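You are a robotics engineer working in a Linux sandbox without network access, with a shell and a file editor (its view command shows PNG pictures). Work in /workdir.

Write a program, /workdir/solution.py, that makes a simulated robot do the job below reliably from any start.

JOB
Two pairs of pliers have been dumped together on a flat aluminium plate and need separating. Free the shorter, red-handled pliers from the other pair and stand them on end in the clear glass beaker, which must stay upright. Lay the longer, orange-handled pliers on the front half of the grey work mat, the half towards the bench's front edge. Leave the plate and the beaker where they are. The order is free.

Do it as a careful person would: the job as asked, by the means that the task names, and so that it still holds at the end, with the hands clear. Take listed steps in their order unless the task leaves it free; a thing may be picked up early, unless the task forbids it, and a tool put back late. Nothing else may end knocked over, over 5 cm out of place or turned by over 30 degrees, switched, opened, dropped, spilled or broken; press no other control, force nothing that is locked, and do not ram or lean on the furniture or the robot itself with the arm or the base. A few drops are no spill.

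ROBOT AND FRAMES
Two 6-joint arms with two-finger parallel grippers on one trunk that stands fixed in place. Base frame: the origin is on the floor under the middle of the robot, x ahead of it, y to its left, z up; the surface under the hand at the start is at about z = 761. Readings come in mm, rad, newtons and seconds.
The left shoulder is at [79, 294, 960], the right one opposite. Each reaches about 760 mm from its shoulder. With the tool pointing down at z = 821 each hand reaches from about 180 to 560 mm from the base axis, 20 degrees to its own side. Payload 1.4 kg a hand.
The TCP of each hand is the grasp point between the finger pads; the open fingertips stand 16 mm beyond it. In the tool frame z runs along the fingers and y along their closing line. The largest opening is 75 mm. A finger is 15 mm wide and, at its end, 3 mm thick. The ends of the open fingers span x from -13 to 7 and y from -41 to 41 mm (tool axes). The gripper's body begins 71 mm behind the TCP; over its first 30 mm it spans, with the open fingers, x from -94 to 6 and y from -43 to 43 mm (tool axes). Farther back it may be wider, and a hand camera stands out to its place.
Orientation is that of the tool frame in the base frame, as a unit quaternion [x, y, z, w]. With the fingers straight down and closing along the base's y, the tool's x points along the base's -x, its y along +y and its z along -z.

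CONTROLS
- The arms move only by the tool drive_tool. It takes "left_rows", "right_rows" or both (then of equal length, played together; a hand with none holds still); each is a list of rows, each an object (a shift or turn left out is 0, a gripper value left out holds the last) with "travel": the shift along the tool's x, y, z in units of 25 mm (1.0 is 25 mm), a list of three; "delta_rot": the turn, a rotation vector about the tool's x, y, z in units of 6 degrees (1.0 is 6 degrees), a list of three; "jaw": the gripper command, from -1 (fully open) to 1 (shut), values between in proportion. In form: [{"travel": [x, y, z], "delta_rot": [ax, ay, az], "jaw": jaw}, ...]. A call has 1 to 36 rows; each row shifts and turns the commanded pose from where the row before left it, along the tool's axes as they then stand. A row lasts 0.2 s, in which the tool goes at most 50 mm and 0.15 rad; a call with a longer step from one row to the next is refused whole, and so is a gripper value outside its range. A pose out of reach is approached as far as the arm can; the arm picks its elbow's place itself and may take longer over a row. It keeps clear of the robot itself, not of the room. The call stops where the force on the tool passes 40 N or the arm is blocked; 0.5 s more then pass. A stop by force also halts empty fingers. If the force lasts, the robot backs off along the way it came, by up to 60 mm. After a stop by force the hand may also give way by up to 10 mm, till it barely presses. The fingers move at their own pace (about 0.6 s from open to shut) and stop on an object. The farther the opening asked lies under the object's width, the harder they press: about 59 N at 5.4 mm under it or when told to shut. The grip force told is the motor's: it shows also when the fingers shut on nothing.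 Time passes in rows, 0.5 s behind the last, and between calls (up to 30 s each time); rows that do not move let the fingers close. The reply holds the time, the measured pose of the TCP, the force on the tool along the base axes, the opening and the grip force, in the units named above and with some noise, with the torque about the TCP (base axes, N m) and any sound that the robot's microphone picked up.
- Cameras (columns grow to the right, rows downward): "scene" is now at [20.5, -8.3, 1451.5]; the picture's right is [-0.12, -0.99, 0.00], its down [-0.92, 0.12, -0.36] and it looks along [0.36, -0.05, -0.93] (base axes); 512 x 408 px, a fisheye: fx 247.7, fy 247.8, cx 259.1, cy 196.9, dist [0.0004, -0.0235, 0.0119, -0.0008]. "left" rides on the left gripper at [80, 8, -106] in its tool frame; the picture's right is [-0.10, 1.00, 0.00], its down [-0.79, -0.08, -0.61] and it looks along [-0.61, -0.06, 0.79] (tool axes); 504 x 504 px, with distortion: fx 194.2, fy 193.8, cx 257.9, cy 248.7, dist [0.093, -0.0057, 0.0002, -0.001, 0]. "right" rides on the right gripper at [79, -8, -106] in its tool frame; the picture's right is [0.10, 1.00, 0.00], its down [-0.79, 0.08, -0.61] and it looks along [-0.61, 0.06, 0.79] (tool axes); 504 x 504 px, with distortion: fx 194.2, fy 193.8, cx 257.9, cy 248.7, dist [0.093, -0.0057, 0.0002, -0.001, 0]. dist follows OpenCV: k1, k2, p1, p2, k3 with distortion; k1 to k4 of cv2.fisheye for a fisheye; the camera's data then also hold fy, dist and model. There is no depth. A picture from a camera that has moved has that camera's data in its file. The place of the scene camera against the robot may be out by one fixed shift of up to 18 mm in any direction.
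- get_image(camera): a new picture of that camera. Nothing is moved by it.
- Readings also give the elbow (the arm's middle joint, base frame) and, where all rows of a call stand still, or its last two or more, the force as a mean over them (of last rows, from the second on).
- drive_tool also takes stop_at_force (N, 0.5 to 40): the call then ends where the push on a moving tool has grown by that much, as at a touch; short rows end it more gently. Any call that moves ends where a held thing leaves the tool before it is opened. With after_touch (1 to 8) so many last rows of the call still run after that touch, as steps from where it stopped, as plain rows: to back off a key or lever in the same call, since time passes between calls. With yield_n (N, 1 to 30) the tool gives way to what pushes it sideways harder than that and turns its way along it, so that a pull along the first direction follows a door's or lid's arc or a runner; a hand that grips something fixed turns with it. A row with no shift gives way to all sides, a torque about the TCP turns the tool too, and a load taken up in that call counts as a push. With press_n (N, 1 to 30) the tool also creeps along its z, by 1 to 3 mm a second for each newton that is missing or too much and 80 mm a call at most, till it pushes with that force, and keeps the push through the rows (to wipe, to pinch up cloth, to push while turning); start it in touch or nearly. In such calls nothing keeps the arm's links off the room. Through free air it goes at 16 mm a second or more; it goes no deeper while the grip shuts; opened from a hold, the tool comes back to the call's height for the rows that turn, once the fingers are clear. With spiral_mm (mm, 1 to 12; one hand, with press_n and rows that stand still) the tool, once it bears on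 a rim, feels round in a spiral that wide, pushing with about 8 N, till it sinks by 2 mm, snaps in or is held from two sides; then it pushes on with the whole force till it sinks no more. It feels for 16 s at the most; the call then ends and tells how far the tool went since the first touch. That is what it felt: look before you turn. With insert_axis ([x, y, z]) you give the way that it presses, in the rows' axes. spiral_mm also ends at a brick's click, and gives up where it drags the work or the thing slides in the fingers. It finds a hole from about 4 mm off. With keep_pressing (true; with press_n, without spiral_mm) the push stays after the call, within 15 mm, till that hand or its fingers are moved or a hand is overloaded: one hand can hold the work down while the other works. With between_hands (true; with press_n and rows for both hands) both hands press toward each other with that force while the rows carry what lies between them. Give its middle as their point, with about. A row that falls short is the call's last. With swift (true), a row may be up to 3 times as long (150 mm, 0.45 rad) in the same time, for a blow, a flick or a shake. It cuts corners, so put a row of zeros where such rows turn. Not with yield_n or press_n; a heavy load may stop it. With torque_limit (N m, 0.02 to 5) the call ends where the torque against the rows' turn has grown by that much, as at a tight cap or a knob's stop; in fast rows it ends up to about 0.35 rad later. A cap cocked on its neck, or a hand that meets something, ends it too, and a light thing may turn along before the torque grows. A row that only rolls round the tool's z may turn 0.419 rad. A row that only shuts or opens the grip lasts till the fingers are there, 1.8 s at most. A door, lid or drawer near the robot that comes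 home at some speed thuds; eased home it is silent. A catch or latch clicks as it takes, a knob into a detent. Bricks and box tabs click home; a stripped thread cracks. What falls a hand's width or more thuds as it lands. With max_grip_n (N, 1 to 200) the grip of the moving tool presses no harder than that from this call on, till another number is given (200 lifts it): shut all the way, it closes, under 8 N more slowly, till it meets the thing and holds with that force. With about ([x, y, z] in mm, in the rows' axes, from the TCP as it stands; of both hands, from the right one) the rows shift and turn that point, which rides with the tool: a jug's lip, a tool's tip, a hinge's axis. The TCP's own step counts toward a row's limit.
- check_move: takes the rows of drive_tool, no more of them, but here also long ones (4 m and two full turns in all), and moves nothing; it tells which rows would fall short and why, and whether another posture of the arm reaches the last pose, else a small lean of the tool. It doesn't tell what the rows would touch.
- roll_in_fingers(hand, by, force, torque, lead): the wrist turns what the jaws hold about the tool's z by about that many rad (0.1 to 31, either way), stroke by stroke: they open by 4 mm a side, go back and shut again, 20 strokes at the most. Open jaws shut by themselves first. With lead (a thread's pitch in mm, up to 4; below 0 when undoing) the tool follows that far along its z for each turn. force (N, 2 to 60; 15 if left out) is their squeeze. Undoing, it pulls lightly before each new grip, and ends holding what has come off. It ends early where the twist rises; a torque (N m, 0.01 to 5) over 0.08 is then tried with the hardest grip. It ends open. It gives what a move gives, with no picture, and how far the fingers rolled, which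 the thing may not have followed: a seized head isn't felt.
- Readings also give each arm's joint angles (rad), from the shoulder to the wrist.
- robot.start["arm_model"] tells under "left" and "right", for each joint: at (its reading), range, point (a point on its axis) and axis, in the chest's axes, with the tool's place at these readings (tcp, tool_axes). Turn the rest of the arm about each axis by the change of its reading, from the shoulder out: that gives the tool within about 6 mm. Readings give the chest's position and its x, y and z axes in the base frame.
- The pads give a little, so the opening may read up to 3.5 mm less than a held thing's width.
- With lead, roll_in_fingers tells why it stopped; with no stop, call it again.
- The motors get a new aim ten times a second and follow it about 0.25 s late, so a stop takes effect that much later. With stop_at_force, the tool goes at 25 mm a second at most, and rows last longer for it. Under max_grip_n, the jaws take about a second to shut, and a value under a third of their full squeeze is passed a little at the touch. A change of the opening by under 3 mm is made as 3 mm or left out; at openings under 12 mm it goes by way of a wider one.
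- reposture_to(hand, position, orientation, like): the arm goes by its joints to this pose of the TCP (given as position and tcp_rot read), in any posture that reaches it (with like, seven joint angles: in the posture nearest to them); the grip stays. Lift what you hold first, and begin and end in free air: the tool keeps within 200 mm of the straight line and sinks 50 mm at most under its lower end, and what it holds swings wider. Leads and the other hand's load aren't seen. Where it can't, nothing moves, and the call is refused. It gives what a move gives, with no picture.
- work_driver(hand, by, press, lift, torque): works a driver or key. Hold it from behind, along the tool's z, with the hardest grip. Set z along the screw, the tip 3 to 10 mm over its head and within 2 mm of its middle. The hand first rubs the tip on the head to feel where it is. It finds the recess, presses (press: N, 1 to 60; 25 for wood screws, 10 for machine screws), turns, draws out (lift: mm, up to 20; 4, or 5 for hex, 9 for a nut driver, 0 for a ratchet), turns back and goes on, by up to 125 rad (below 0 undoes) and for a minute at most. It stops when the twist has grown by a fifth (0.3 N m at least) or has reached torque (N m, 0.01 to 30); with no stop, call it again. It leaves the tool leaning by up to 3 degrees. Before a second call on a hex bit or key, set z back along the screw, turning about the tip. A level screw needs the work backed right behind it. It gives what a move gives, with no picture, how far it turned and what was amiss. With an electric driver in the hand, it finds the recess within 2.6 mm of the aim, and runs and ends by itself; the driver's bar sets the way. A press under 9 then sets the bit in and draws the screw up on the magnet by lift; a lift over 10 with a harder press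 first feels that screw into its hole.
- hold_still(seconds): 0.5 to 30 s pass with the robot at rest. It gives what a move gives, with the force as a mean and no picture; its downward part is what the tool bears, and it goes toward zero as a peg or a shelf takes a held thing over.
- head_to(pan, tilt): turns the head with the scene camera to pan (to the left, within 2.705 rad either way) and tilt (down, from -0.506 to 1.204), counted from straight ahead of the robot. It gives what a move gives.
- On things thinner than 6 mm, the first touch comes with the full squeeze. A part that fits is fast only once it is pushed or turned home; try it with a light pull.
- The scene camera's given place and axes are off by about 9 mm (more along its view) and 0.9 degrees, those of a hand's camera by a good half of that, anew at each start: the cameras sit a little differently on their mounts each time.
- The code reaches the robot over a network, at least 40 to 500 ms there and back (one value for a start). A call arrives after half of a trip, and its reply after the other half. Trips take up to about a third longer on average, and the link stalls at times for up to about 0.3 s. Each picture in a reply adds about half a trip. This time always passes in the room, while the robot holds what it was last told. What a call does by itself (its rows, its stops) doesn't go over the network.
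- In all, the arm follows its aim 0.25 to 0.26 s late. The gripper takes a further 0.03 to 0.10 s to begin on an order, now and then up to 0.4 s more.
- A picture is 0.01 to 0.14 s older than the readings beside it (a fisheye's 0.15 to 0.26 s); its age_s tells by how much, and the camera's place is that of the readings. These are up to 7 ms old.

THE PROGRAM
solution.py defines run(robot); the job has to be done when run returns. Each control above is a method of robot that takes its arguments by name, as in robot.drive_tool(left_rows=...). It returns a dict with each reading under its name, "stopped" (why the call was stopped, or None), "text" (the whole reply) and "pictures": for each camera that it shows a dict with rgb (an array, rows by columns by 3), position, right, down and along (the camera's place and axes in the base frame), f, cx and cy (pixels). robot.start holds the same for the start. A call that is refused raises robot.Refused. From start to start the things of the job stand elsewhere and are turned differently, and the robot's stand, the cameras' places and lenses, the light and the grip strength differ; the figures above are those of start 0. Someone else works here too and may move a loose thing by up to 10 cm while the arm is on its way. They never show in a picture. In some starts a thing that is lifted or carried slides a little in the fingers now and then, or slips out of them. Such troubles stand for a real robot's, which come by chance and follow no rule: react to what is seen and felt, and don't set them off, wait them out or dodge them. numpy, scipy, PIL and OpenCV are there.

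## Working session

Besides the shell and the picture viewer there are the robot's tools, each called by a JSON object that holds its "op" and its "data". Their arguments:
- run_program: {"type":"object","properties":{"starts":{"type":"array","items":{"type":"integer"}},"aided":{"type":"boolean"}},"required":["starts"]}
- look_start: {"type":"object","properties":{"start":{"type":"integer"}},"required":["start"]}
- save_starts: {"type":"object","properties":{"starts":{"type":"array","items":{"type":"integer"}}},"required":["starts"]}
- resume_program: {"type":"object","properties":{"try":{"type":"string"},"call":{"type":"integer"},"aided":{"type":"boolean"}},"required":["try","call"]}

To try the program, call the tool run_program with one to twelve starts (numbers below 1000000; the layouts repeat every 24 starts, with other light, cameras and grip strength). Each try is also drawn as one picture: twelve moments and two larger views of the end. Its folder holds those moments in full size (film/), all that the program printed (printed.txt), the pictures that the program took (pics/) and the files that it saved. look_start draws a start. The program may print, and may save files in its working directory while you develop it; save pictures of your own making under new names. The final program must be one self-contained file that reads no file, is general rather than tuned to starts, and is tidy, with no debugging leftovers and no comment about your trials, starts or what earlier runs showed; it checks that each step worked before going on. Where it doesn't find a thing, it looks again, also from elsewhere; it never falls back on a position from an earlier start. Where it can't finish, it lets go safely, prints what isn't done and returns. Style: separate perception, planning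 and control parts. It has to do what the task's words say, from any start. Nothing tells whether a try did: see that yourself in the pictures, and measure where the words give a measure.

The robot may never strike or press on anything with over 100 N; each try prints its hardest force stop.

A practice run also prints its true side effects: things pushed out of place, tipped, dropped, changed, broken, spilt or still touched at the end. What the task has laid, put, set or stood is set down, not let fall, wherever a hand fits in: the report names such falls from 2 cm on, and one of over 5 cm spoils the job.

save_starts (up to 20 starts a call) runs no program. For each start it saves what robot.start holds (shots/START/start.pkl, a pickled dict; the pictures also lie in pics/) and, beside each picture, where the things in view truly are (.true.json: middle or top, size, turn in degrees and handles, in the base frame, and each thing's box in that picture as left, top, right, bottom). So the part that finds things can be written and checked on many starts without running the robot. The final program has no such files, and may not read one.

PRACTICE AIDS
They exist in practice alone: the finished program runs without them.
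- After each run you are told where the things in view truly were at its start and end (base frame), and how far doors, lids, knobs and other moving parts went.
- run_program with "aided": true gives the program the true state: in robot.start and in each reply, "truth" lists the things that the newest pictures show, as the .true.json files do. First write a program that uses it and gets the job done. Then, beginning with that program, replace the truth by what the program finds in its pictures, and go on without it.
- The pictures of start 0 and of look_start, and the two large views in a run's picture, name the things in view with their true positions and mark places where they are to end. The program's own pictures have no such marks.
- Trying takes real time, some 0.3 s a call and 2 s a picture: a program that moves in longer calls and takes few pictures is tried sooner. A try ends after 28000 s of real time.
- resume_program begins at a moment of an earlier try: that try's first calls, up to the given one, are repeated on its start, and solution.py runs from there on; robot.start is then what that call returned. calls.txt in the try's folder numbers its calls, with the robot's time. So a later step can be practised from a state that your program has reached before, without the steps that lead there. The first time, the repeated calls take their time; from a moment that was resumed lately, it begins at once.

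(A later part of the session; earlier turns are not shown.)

View /workdir/dev/a.png

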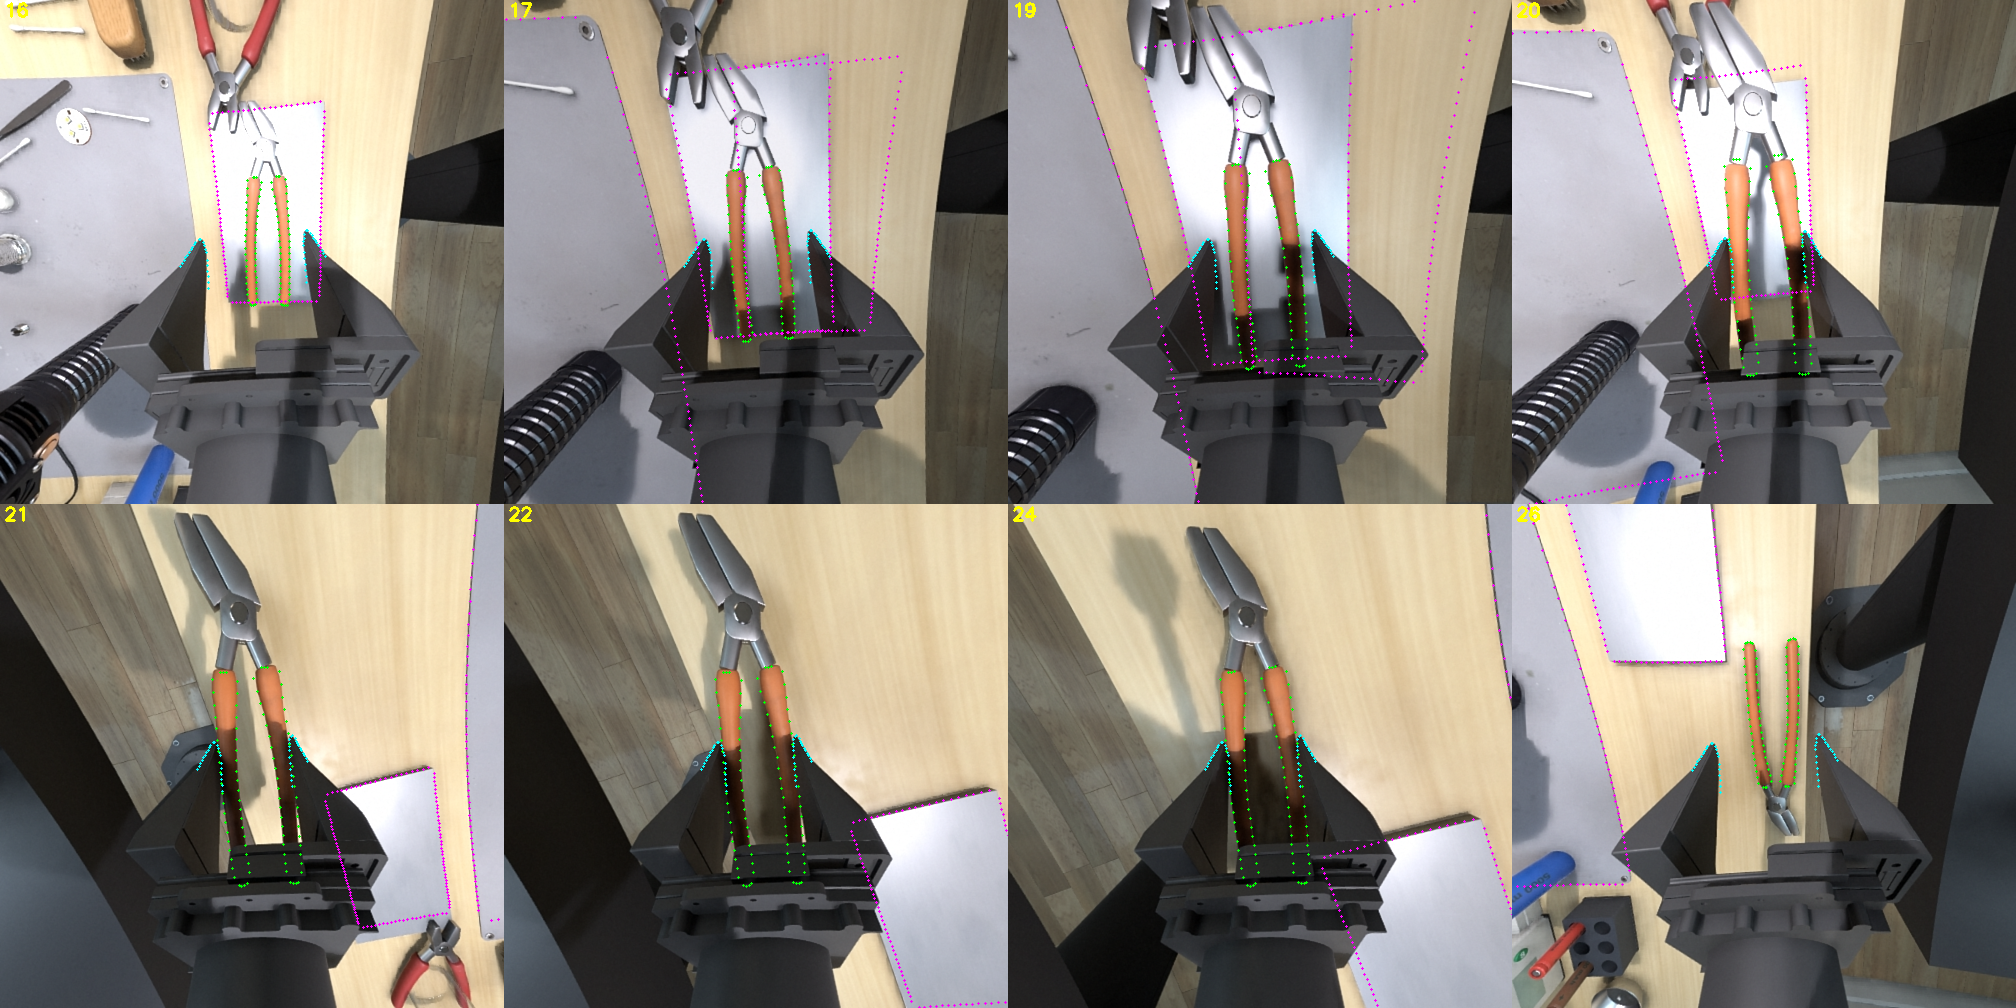

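```bash
cd /workdir; ls; wc -l src/*.py; cat src/build.sh
```

```text
__pycache__
dev
pics
runs
shots
solution.py
src
start0
  102 src/p0_base.py
  376 src/p1a_perception.py
  171 src/p1b_survey.py
   82 src/p1c_hand.py
  468 src/p2_planning.py
  504 src/p3_control.py
 1703 total
#!/bin/bash
# build.sh [dev]: joins the parts into solution.py; "dev" appends the development trace
cd /workdir
cat src/p*.py > solution.py
[ "$1" = dev ] && cat dev/dbg.py >> solution.py
python -m py_compile solution.py && wc -l solution.py
```

```bash
cd /workdir; cat src/p3_control.py
```

```text
# ============================================================================
# Control
# ============================================================================

class Setback(Exception):
    """A step did not work out; the job goes on from a new look at the bench."""


class Hand:
    """One arm with its gripper and camera.

    `reading` is the tool's pose as the motors tell it, `aim` the pose that the
    arm was last told, and `pose` where the fingers are in the world.
    """

    # How far the aim may lie beyond a goal; this bounds the push on whatever is in the way.
    LEAD = (np.array([-14, -14, -13]), np.array([14, 14, 35]))
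    LEAD_ANGLE = 4 * DEG

    def __init__(self, robot, side):
        self.robot, self.side = robot, side
        self.arm = Arm(robot.start, side)
        self.note(robot.start)
        self.aim, self.aim_in_doubt = self.reading, False
        self.mount = inverse(self.reading) @ View(robot.start["pictures"][side]).pose
        self.offset = self.usual_offset = np.zeros(3)
        self.twist = np.eye(4)
        self.finger_shifts = []
        self.load, self.load_seen = None, False
        self.trail = []

    def note(self, reply):
        turn = Rotation.from_quat(reply[f"{self.side}_tcp_rot"]).as_matrix()
        self.reading = frame(reply[f"{self.side}_position"], turn)
        self.opening = reply[f"{self.side}_gripper_width"]
        self.joints = reply[f"{self.side}_joint angles"]
        self.support = reply[f"{self.side}_wrist_force"][2]

    @property
    def pose(self):
        return shifted(self.reading, self.offset) @ self.twist

    @property
    def lowest(self):
        """The height of the load's lowest point."""
        return carry(self.pose, self.load.footprint)[:, 2].min()

    def tie(self, view, seen, known):
        """Tie the hand and its picture to the world by a thing whose pose is known, if it is seen."""
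        if seen is None:
            return False
        correction = known @ inverse(seen.pose)
        pose = correction @ self.pose
        view.pose = correction @ view.pose
        self.offset = pose[:3, 3] - self.reading[:3, 3]
        self.twist = frame(turn=turn_between(self.reading, pose))
        return True

    def look(self):
        """A picture in the world's axes, with the gripper left out."""
        view = View(self.robot.get_image(camera=self.side)["pictures"][self.side])
        self.reading = view.pose @ inverse(self.mount)
        if self.load is None and self.opening > FULL_OPENING - 2 and len(self.finger_shifts) < 5:
            match = find_fingers(view, self.reading, self.opening)
            if match:
                self.finger_shifts.append(carry(inverse(self.reading), match.pose[:3, 3]))
        shift = np.median(self.finger_shifts, axis=0) if self.finger_shifts else np.zeros(3)
        view.pose = self.pose @ frame(-shift) @ self.mount
        hide_gripper(view, self.pose, self.opening)
        return view

    def drive(self, rows):
        reply = self.robot.drive_tool(**{f"{self.side}_rows": rows})
        self.note(reply)
        fell_short = "out of reach" in reply["text"]
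        if reply["stopped"] or fell_short:
            self.aim = self.reading
            self.aim_in_doubt |= fell_short
        self.check_load()
        if reply["stopped"] or fell_short:
            raise Setback(f"the {self.side} arm was stopped: {reply['stopped'] or 'out of reach'}")

    def follow(self, aims):
        """Take the tool through poses as the arm reads them, one a row."""
        aims = self.arm.within_limits(aims)
        for first in range(0, len(aims), 36):
            rows = []
            for aim in aims[first:first + 36]:
                rows.append({"travel": (carry(inverse(self.aim), aim[:3, 3]) / 25).tolist(),
                             "delta_rot": (turn_between(self.aim, aim) / (6 * DEG)).tolist()})
                self.aim = aim
            self.drive(rows)

    def renew_aim(self):
        """Tell the arm its aim outright after it has fallen short; this needs free air."""
        if self.aim_in_doubt:
            self.aim_in_doubt = False
            self.note(self.robot.reposture_to(
                hand=self.side, position=self.aim[:3, 3].tolist(), like=list(self.joints),
                orientation=Rotation.from_matrix(self.aim[:3, :3]).as_quat().tolist()))

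    def check_load(self):
        if self.load is not None and self.opening < 6:
            name, self.load = self.load.shape.cue, None
            raise Setback(f"the {name} pliers have slipped out of the fingers")

    def sweep(self, path):
        """Go along a dense path, starting and ending gently."""
        lengths = [max(distance / 30, angle / 0.1) for distance, angle in map(gap, path, path[1:])]
        along = np.r_[0, np.cumsum(lengths)]
        shares = np.linspace(0, 1, int(along[-1] * 1.3) + 3)[1:]
        shares = (shares + shares ** 2 * (3 - 2 * shares)) / 2
        aims, last = [], self.aim
        for index in np.minimum(np.searchsorted(along, shares * along[-1]), len(path) - 1):
            aims += list(line_between(last, path[index], 45, 0.14))
            last = path[index]
        self.twist, self.trail = np.eye(4), []
        self.follow(aims)

    def move(self, goal, tolerance=1.5, step=12.0):
        """Go straight to a pose in the world and make up for the soft joints; tells what is left."""
        wanted = shifted(goal @ inverse(self.twist), -self.offset)
        self.trail.append(self.pose)
        for _ in range(5):
            distance, angle = gap(self.reading, wanted)
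            if max(distance, angle / (0.7 * DEG)) < tolerance:
                break
            lead = np.clip(self.aim[:3, 3] - self.reading[:3, 3], *self.LEAD)
            turn = turn_between(self.reading, self.aim)
            turn = unit(turn) * min(np.linalg.norm(turn), self.LEAD_ANGLE)
            self.follow(line_between(self.aim, shifted(wanted @ frame(turn=turn), lead), step, 0.06))
        return gap(self.reading, wanted)[0]

    def retrace(self):
        """Go back the way that the hand has come since its last long move."""
        for pose in self.trail[::-1]:
            self.move(pose, 8)
        self.trail = []

    def touch_down(self, reach):
        """Sink in small steps till the load or the fingers are borne from below; tells if they are."""
        self.trail.append(self.pose)
        start = self.reading[2, 3]
        free_lag = min(start - self.aim[2, 3] + 18, 6)  # joint friction holds the arm up at first
        while start - self.reading[2, 3] < reach:
            before = self.reading[2, 3]
            self.follow([shifted(self.aim, -4 * UP)])
            lag = self.reading[2, 3] - self.aim[2, 3]
            if before - self.reading[2, 3] > 2.5:
                free_lag = lag
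            if lag > free_lag + 9 or self.support > 20:
                self.follow([shifted(self.aim, 6 * UP)])
                return True
        return False

    def open(self, opening=FULL_OPENING):
        self.load = None
        if abs(self.opening - opening) > 2:
            self.drive([{"jaw": max(-1.0, 1 - 2 * opening / FULL_OPENING)}, {}])

    def shut(self):
        self.drive([{"jaw": 1.0}, {}, {}])


class Job:
    """The job's steps; each checks its outcome and raises a Setback if that is amiss."""

    HEAD_POSES = ((0.0, 1.05), (-0.3, 1.15), (0.3, 0.95))
    ATTEMPTS = 25  # for each pair

    def __init__(self, robot):
        self.robot = robot
        self.hands = [Hand(robot, "left"), Hand(robot, "right")]
        self.scene = self.planner = self.last_rim = None
        self.source = None            # the hand's pose when it last took up a pair
        self.misses = []              # the parts on which grips have failed since then
        self.squeezes = 0             # tries since then to shut a pair that lies open
        self.orange_set_down = True   # false from its lift till it is laid down

    @property
    def holder(self):
        return next((hand for hand in self.hands if hand.load), None)

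    # -- Looking ---------------------------------------------------------------

    def survey(self):
        """Take the arms out of the way and look at the bench, from elsewhere if need be."""
        for hand in self.hands:
            hand.retrace()
            self.park(hand)
            hand.renew_aim()
            hand.offset = hand.usual_offset
        held = [hand.load.shape for hand in self.hands if hand.load]
        for pan, tilt in self.HEAD_POSES:
            self.robot.head_to(pan=pan, tilt=tilt)
            view = View(self.robot.get_image(camera="scene")["pictures"]["scene"])
            scene = read_scene(view, self.scene and self.scene.mat, self.last_rim)
            if scene is None:
                continue
            self.scene, self.planner = scene, Planner(scene, self.hands)
            self.last_rim = self.last_rim if scene.rim is None else scene.rim
            found = [*scene.lying, *held] + [RED] * scene.red_stands
            if scene.rim is not None and RED in found and ORANGE in found:
                return
        if self.scene is None:
            raise Setback("the mat is not to be seen")

    def look(self, hand):
        """A picture of the hand's camera; it also tells anew how a load sits in the fingers."""
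        view = hand.look()
        if hand.load is not None:
            held = find_held(view, hand.pose, hand.load)
            hand.load_seen = held is not None
            if hand.load_seen:
                hand.load = held.at(inverse(hand.pose) @ held.pose)
            hide_pliers(view, hand.load.at(hand.pose @ hand.load.pose))
        return view

    def watch(self, hand, planned):
        """The same for a load whose way has been planned, which holds only while it sits much as then."""
        view = self.look(hand)
        distance, angle = gap(inverse(hand.load.pose), inverse(planned.pose))
        if distance > 15 or angle > 12 * DEG:
            raise Setback("the pliers have shifted in the fingers")
        return view

    def tie_to_plate(self, hand, view):
        """Only a plate that is close by fills enough of the picture to go by it alone."""
        plate = self.scene.plate
        close = plate is not None and gap(hand.pose, plate)[0] < 210
        return close and hand.tie(view, find_plate(view, plate), plate)

    def tie_to_ground(self, hand, view):
        spot = level_frame(*hand.pose[:2, 3], MAT_Z)
        return hand.tie(view, find_ground(view, self.scene, spot), spot)

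    def tie_to_rim(self, hand, view, reach):
        return hand.tie(view, find_rim(view, self.scene.rim, reach), self.scene.rim)

    def sight(self, hand, pair, first):
        """A lying pair as the hand's camera sees it, for the first time or once more."""
        view = self.look(hand)
        if not self.tie_to_plate(hand, view):
            self.tie_to_ground(hand, view)
        height = resting_height(pair, self.scene)
        if height is None:
            seen = find_near(view, pair, 40 if first else 15, 10 if first else 5)
        else:
            seen = find_near(view, pair.at(flattened(pair.pose, height)), 40 if first else 15, 1)
        if seen is None:
            raise Setback(f"the {pair.shape.cue} pliers are not where they were")
        self.scene.lying[pair.shape] = seen
        if first and piled(self.scene):
            hide_pliers(view, seen)
            under = self.scene.lying[ORANGE]
            self.scene.lying[ORANGE] = find_near(view, under, 8, 1) or under
        return seen

    # -- Moving ----------------------------------------------------------------

    def travel(self, hand, goal):
        path = self.planner.route(hand, goal)
        if path is None:
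            raise Setback(f"the {hand.side} arm has no free way")
        hand.sweep(path)

    def park(self, hand):
        goal = shifted(park_pose(hand.side), hand.offset)
        if gap(hand.pose, goal)[0] < 50:
            return
        if self.planner is None:
            hand.sweep(line_between(hand.reading, goal, 5, 0.02))
        else:
            self.travel(hand, goal)

    # -- Steps -----------------------------------------------------------------

    def hover(self, pair, choose):
        """Bring a hand over a pair and settle on a grip, by choose(hands, pair), from what it sees."""
        hands, arrived = self.hands, False
        for _ in range(3):
            grip = choose(hands, pair)
            if grip is None:
                raise Setback(f"no hand has a useful grip on the {pair.shape.cue} pliers")
            hand, above = grip.hand, shifted(pair.pose @ grip.pose, HOVER * UP)
            distance, angle = gap(hand.pose, above)
            if arrived and distance < 60 and angle < 35 * DEG:
                return pair, grip
            hand.open()
            self.travel(hand, above)
            pair = self.sight(hand, pair, first=True)
            for other in self.hands:
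                if other is hand or not other.finger_shifts:
                    other.offset = other.usual_offset = hand.offset
            hands, arrived = [hand], True
        return pair, grip

    def enclose(self, pair, grip):
        """Shut the fingers on a lying pair; returns the pair in the tool's axes."""
        hand = grip.hand
        by_touch = not over_pile(self.scene, pair.pose @ grip.pose)
        hand.open(grip.opening)
        for height, tolerance in ((42, 2.5), (19, 1.5), (8 if by_touch else 4, 1.5)):
            hand.move(shifted(pair.pose @ grip.pose, height * UP), tolerance)
            pair = self.sight(hand, pair, first=False)
        goal = pair.pose @ grip.pose
        hand.move(shifted(goal, 4 * by_touch * UP))
        if by_touch:
            hand.touch_down(10)
        if hand.pose[2, 3] - goal[2, 3] > (7 if by_touch else 5):
            self.misses.append(grip.part)
            raise Setback(f"the fingers do not get round the {pair.shape.cue} pliers")
        load = centred(pair.at(inverse(hand.pose) @ pair.pose))
        hand.shut()
        return load

    def close_up(self, pair):
        """Squeeze a pair that lies open, so that the fingers fit round more of it."""
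        self.squeezes += 1
        pair, grip = self.hover(pair, self.planner.squeeze)
        self.enclose(pair, grip)
        grip.hand.open(grip.opening)

    def pick(self, pair):
        """Take up a lying pair with a grip that suits what follows."""
        self.squeezes = 0
        under = [self.scene.lying[ORANGE]] if piled(self.scene) else []
        pair, grip = self.hover(pair, partial(self.planner.choose, misses=self.misses))
        hand, load = grip.hand, self.enclose(pair, grip)
        if not -7 < hand.opening - held_width(load) < 6:
            self.misses.append(grip.part)
            hand.open(grip.opening)
            raise Setback(f"the fingers did not shut on the {pair.shape.cue} pliers alone")
        hand.load, hand.trail, self.source = load, [], hand.pose
        self.orange_set_down &= pair.shape is not ORANGE
        hand.follow(line_between(hand.aim, shifted(hand.aim, 42 * UP), 6, 1))
        hand.follow(line_between(hand.aim, shifted(hand.aim, (HOVER - 20) * UP), 15, 1))
        view = self.look(hand)
        if any(find_held(view, hand.pose, other.at(inverse(self.source) @ other.pose)) for other in under):
            self.misses.append(grip.part)
            self.put_back(hand)
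            raise Setback("the orange pliers came along")
        self.misses.clear()
        self.tie_to_ground(hand, view)

    def put_back(self, hand):
        """Set the load down where it was taken from."""
        above = shifted(self.source, HOVER * UP)
        if gap(hand.pose, above)[0] > 60:
            self.travel(hand, above)
            self.tie_to_ground(hand, self.look(hand))
        hand.move(shifted(self.source, 15 * UP), 3)
        hand.touch_down(30)
        hand.open()
        hand.move(above, 10)
        hand.trail = []

    def stand(self, hand):
        """Stand the red pliers head down in the beaker."""
        load = hand.load
        _, mouth = self.planner.stand(hand, load)

        def look():
            view = self.watch(hand, load)
            if not hand.load_seen:
                raise Setback("the pliers are not to be seen in the fingers")
            return view

        def find_beaker_from(viewpoint, tolerance, reach):
            """Tells by how far the hand was off."""
            offset = hand.offset
            for side in (0, 1, -1):
                hand.move(viewpoint(mouth, hand.load, side), tolerance)
                if self.tie_to_rim(hand, look(), reach):
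                    return np.linalg.norm(hand.offset - offset)
            raise Setback("the beaker is not where it was")

        def bring_tip_to(height, tolerance):
            if hand.move(at_beaker(mouth, hand.load, height * UP), tolerance) > 10:
                raise Setback("the pliers do not go into the beaker")

        self.travel(hand, shifted(first_look(mouth, load), 25 * UP - 15 * mouth[:3, 0]))
        find_beaker_from(first_look, 6, 40)
        if not any(find_beaker_from(last_look, 4, 18) < 13 for _ in range(3)):
            raise Setback("the beaker's place is in doubt")
        bring_tip_to(20, 3)
        bring_tip_to(-18, 3)
        self.tie_to_rim(hand, look(), 9)
        bring_tip_to(-45, 2.5)
        look()
        bring_tip_to(-72, 2.5)
        if not hand.touch_down(32):
            raise Setback("the pliers do not reach the beaker's bottom")
        look()
        if hand.lowest > RIM_Z - BEAKER_DEPTH + 20:
            raise Setback("the pliers are held up above the beaker's bottom")
        hand.open()
        self.scene.red_stands = True
        self.planner = Planner(self.scene, self.hands)
        hand.trail = []
        hand.move(hand.pose @ frame((0, 0, -65)), 12)
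        hand.move(shifted(hand.pose, 50 * UP), 12)
        hand.trail = []

    def lay(self, hand, spots):
        """Lay the held pliers flat on the best of these resting places."""
        load = hand.load
        _, spot = self.planner.lay(hand, load, spots)

        def look():
            self.tie_to_ground(hand, self.watch(hand, load))

        self.travel(hand, shifted(staged(spot @ inverse(load.pose)), 25 * UP))
        look()
        hand.move(staged(spot @ inverse(hand.load.pose)), 4)
        look()
        hand.move(shifted(spot, SKIM * UP) @ inverse(hand.load.pose), 2.5)
        look()
        hand.move(shifted(spot, 14 * UP) @ inverse(hand.load.pose), 2)
        if not hand.touch_down(36):
            raise Setback("the pliers do not reach the surface")
        self.tie_to_ground(hand, self.look(hand))
        if hand.lowest > spot[2, 3] + 15:
            raise Setback("the pliers are held up above the surface")
        tool = hand.pose
        self.orange_set_down |= hand.load.shape is ORANGE
        hand.open(hand.opening + 12)
        hand.move(shifted(tool, SKIM * UP), 5)
        hand.move(staged(tool), 10)
        hand.trail = []

    def put_aside(self, hand):
        """Lay the load on the bench, or else back where it was."""
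        if self.planner.put_aside(hand, hand.load) > 0:
            self.lay(hand, self.planner.bench_spots(hand.load.shape))
        else:
            self.put_back(hand)

    # -- The whole job ---------------------------------------------------------

    def undone(self):
        """The pairs that are not yet where they belong."""
        scene, holder = self.scene, self.holder
        done = [RED] if scene and scene.red_stands else []
        if scene and ORANGE in scene.lying and on_front_half(scene.lying[ORANGE], scene.mat):
            done.append(ORANGE)
        return [pliers for pliers in (RED, ORANGE)
                if pliers not in done or (holder and holder.load.shape is pliers)]

    def advance(self, pliers):
        """Bring a pair to its place, or at least to where it can be gripped better."""
        if pliers is RED and self.scene.rim is None:
            raise Setback("the beaker is not to be seen")
        if self.holder is None:
            pair = self.scene.lying.get(pliers)
            if pair is None:
                raise Setback(f"the {pliers.cue} pliers are not to be seen")
            hemmed_in = piled(self.scene) or astride(pair, self.scene)
            if pair.splay > WIDE_SPLAY and self.squeezes < 2 and not hemmed_in:
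                return self.close_up(pair)
            self.pick(pair)
        hand = self.holder
        if not hand.load_seen or self.planner.finish(hand, hand.load) < 0.05:
            self.put_aside(hand)
        elif pliers is RED:
            self.stand(hand)
        else:
            self.lay(hand, self.planner.mat_spots)

    def next_pair(self, attempts):
        """The pair to work on: the one in hand, else one that is worth a try and not lain on.

        Orange pliers that have fallen onto their place are taken up and laid down properly.
        """
        if self.holder:
            return self.holder.load.shape
        wanted = self.undone() + ([] if self.orange_set_down else [ORANGE])
        return next((pliers for pliers in wanted
                     if attempts[pliers] < self.ATTEMPTS and (pliers is RED or not piled(self.scene))), None)

    def work(self):
        attempts = {RED: 0, ORANGE: 0}
        for _ in range(3 * self.ATTEMPTS):
            try:
                self.survey()
                pliers = self.next_pair(attempts)
                if pliers is None:
                    return
                attempts[pliers] += 1
                if attempts[pliers] <= self.ATTEMPTS:
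                    self.advance(pliers)
                else:
                    self.put_back(self.holder)
            except (Setback, self.robot.Refused) as setback:
                print(f"Setback: {setback}.")


def run(robot):
    job = Job(robot)
    job.work()
    wanted = {RED: "the red pliers do not stand in the beaker",
              ORANGE: "the orange pliers do not lie on the mat's front half"}
    for pliers in job.undone():
        print(f"Not done: {wanted[pliers]}.")
```

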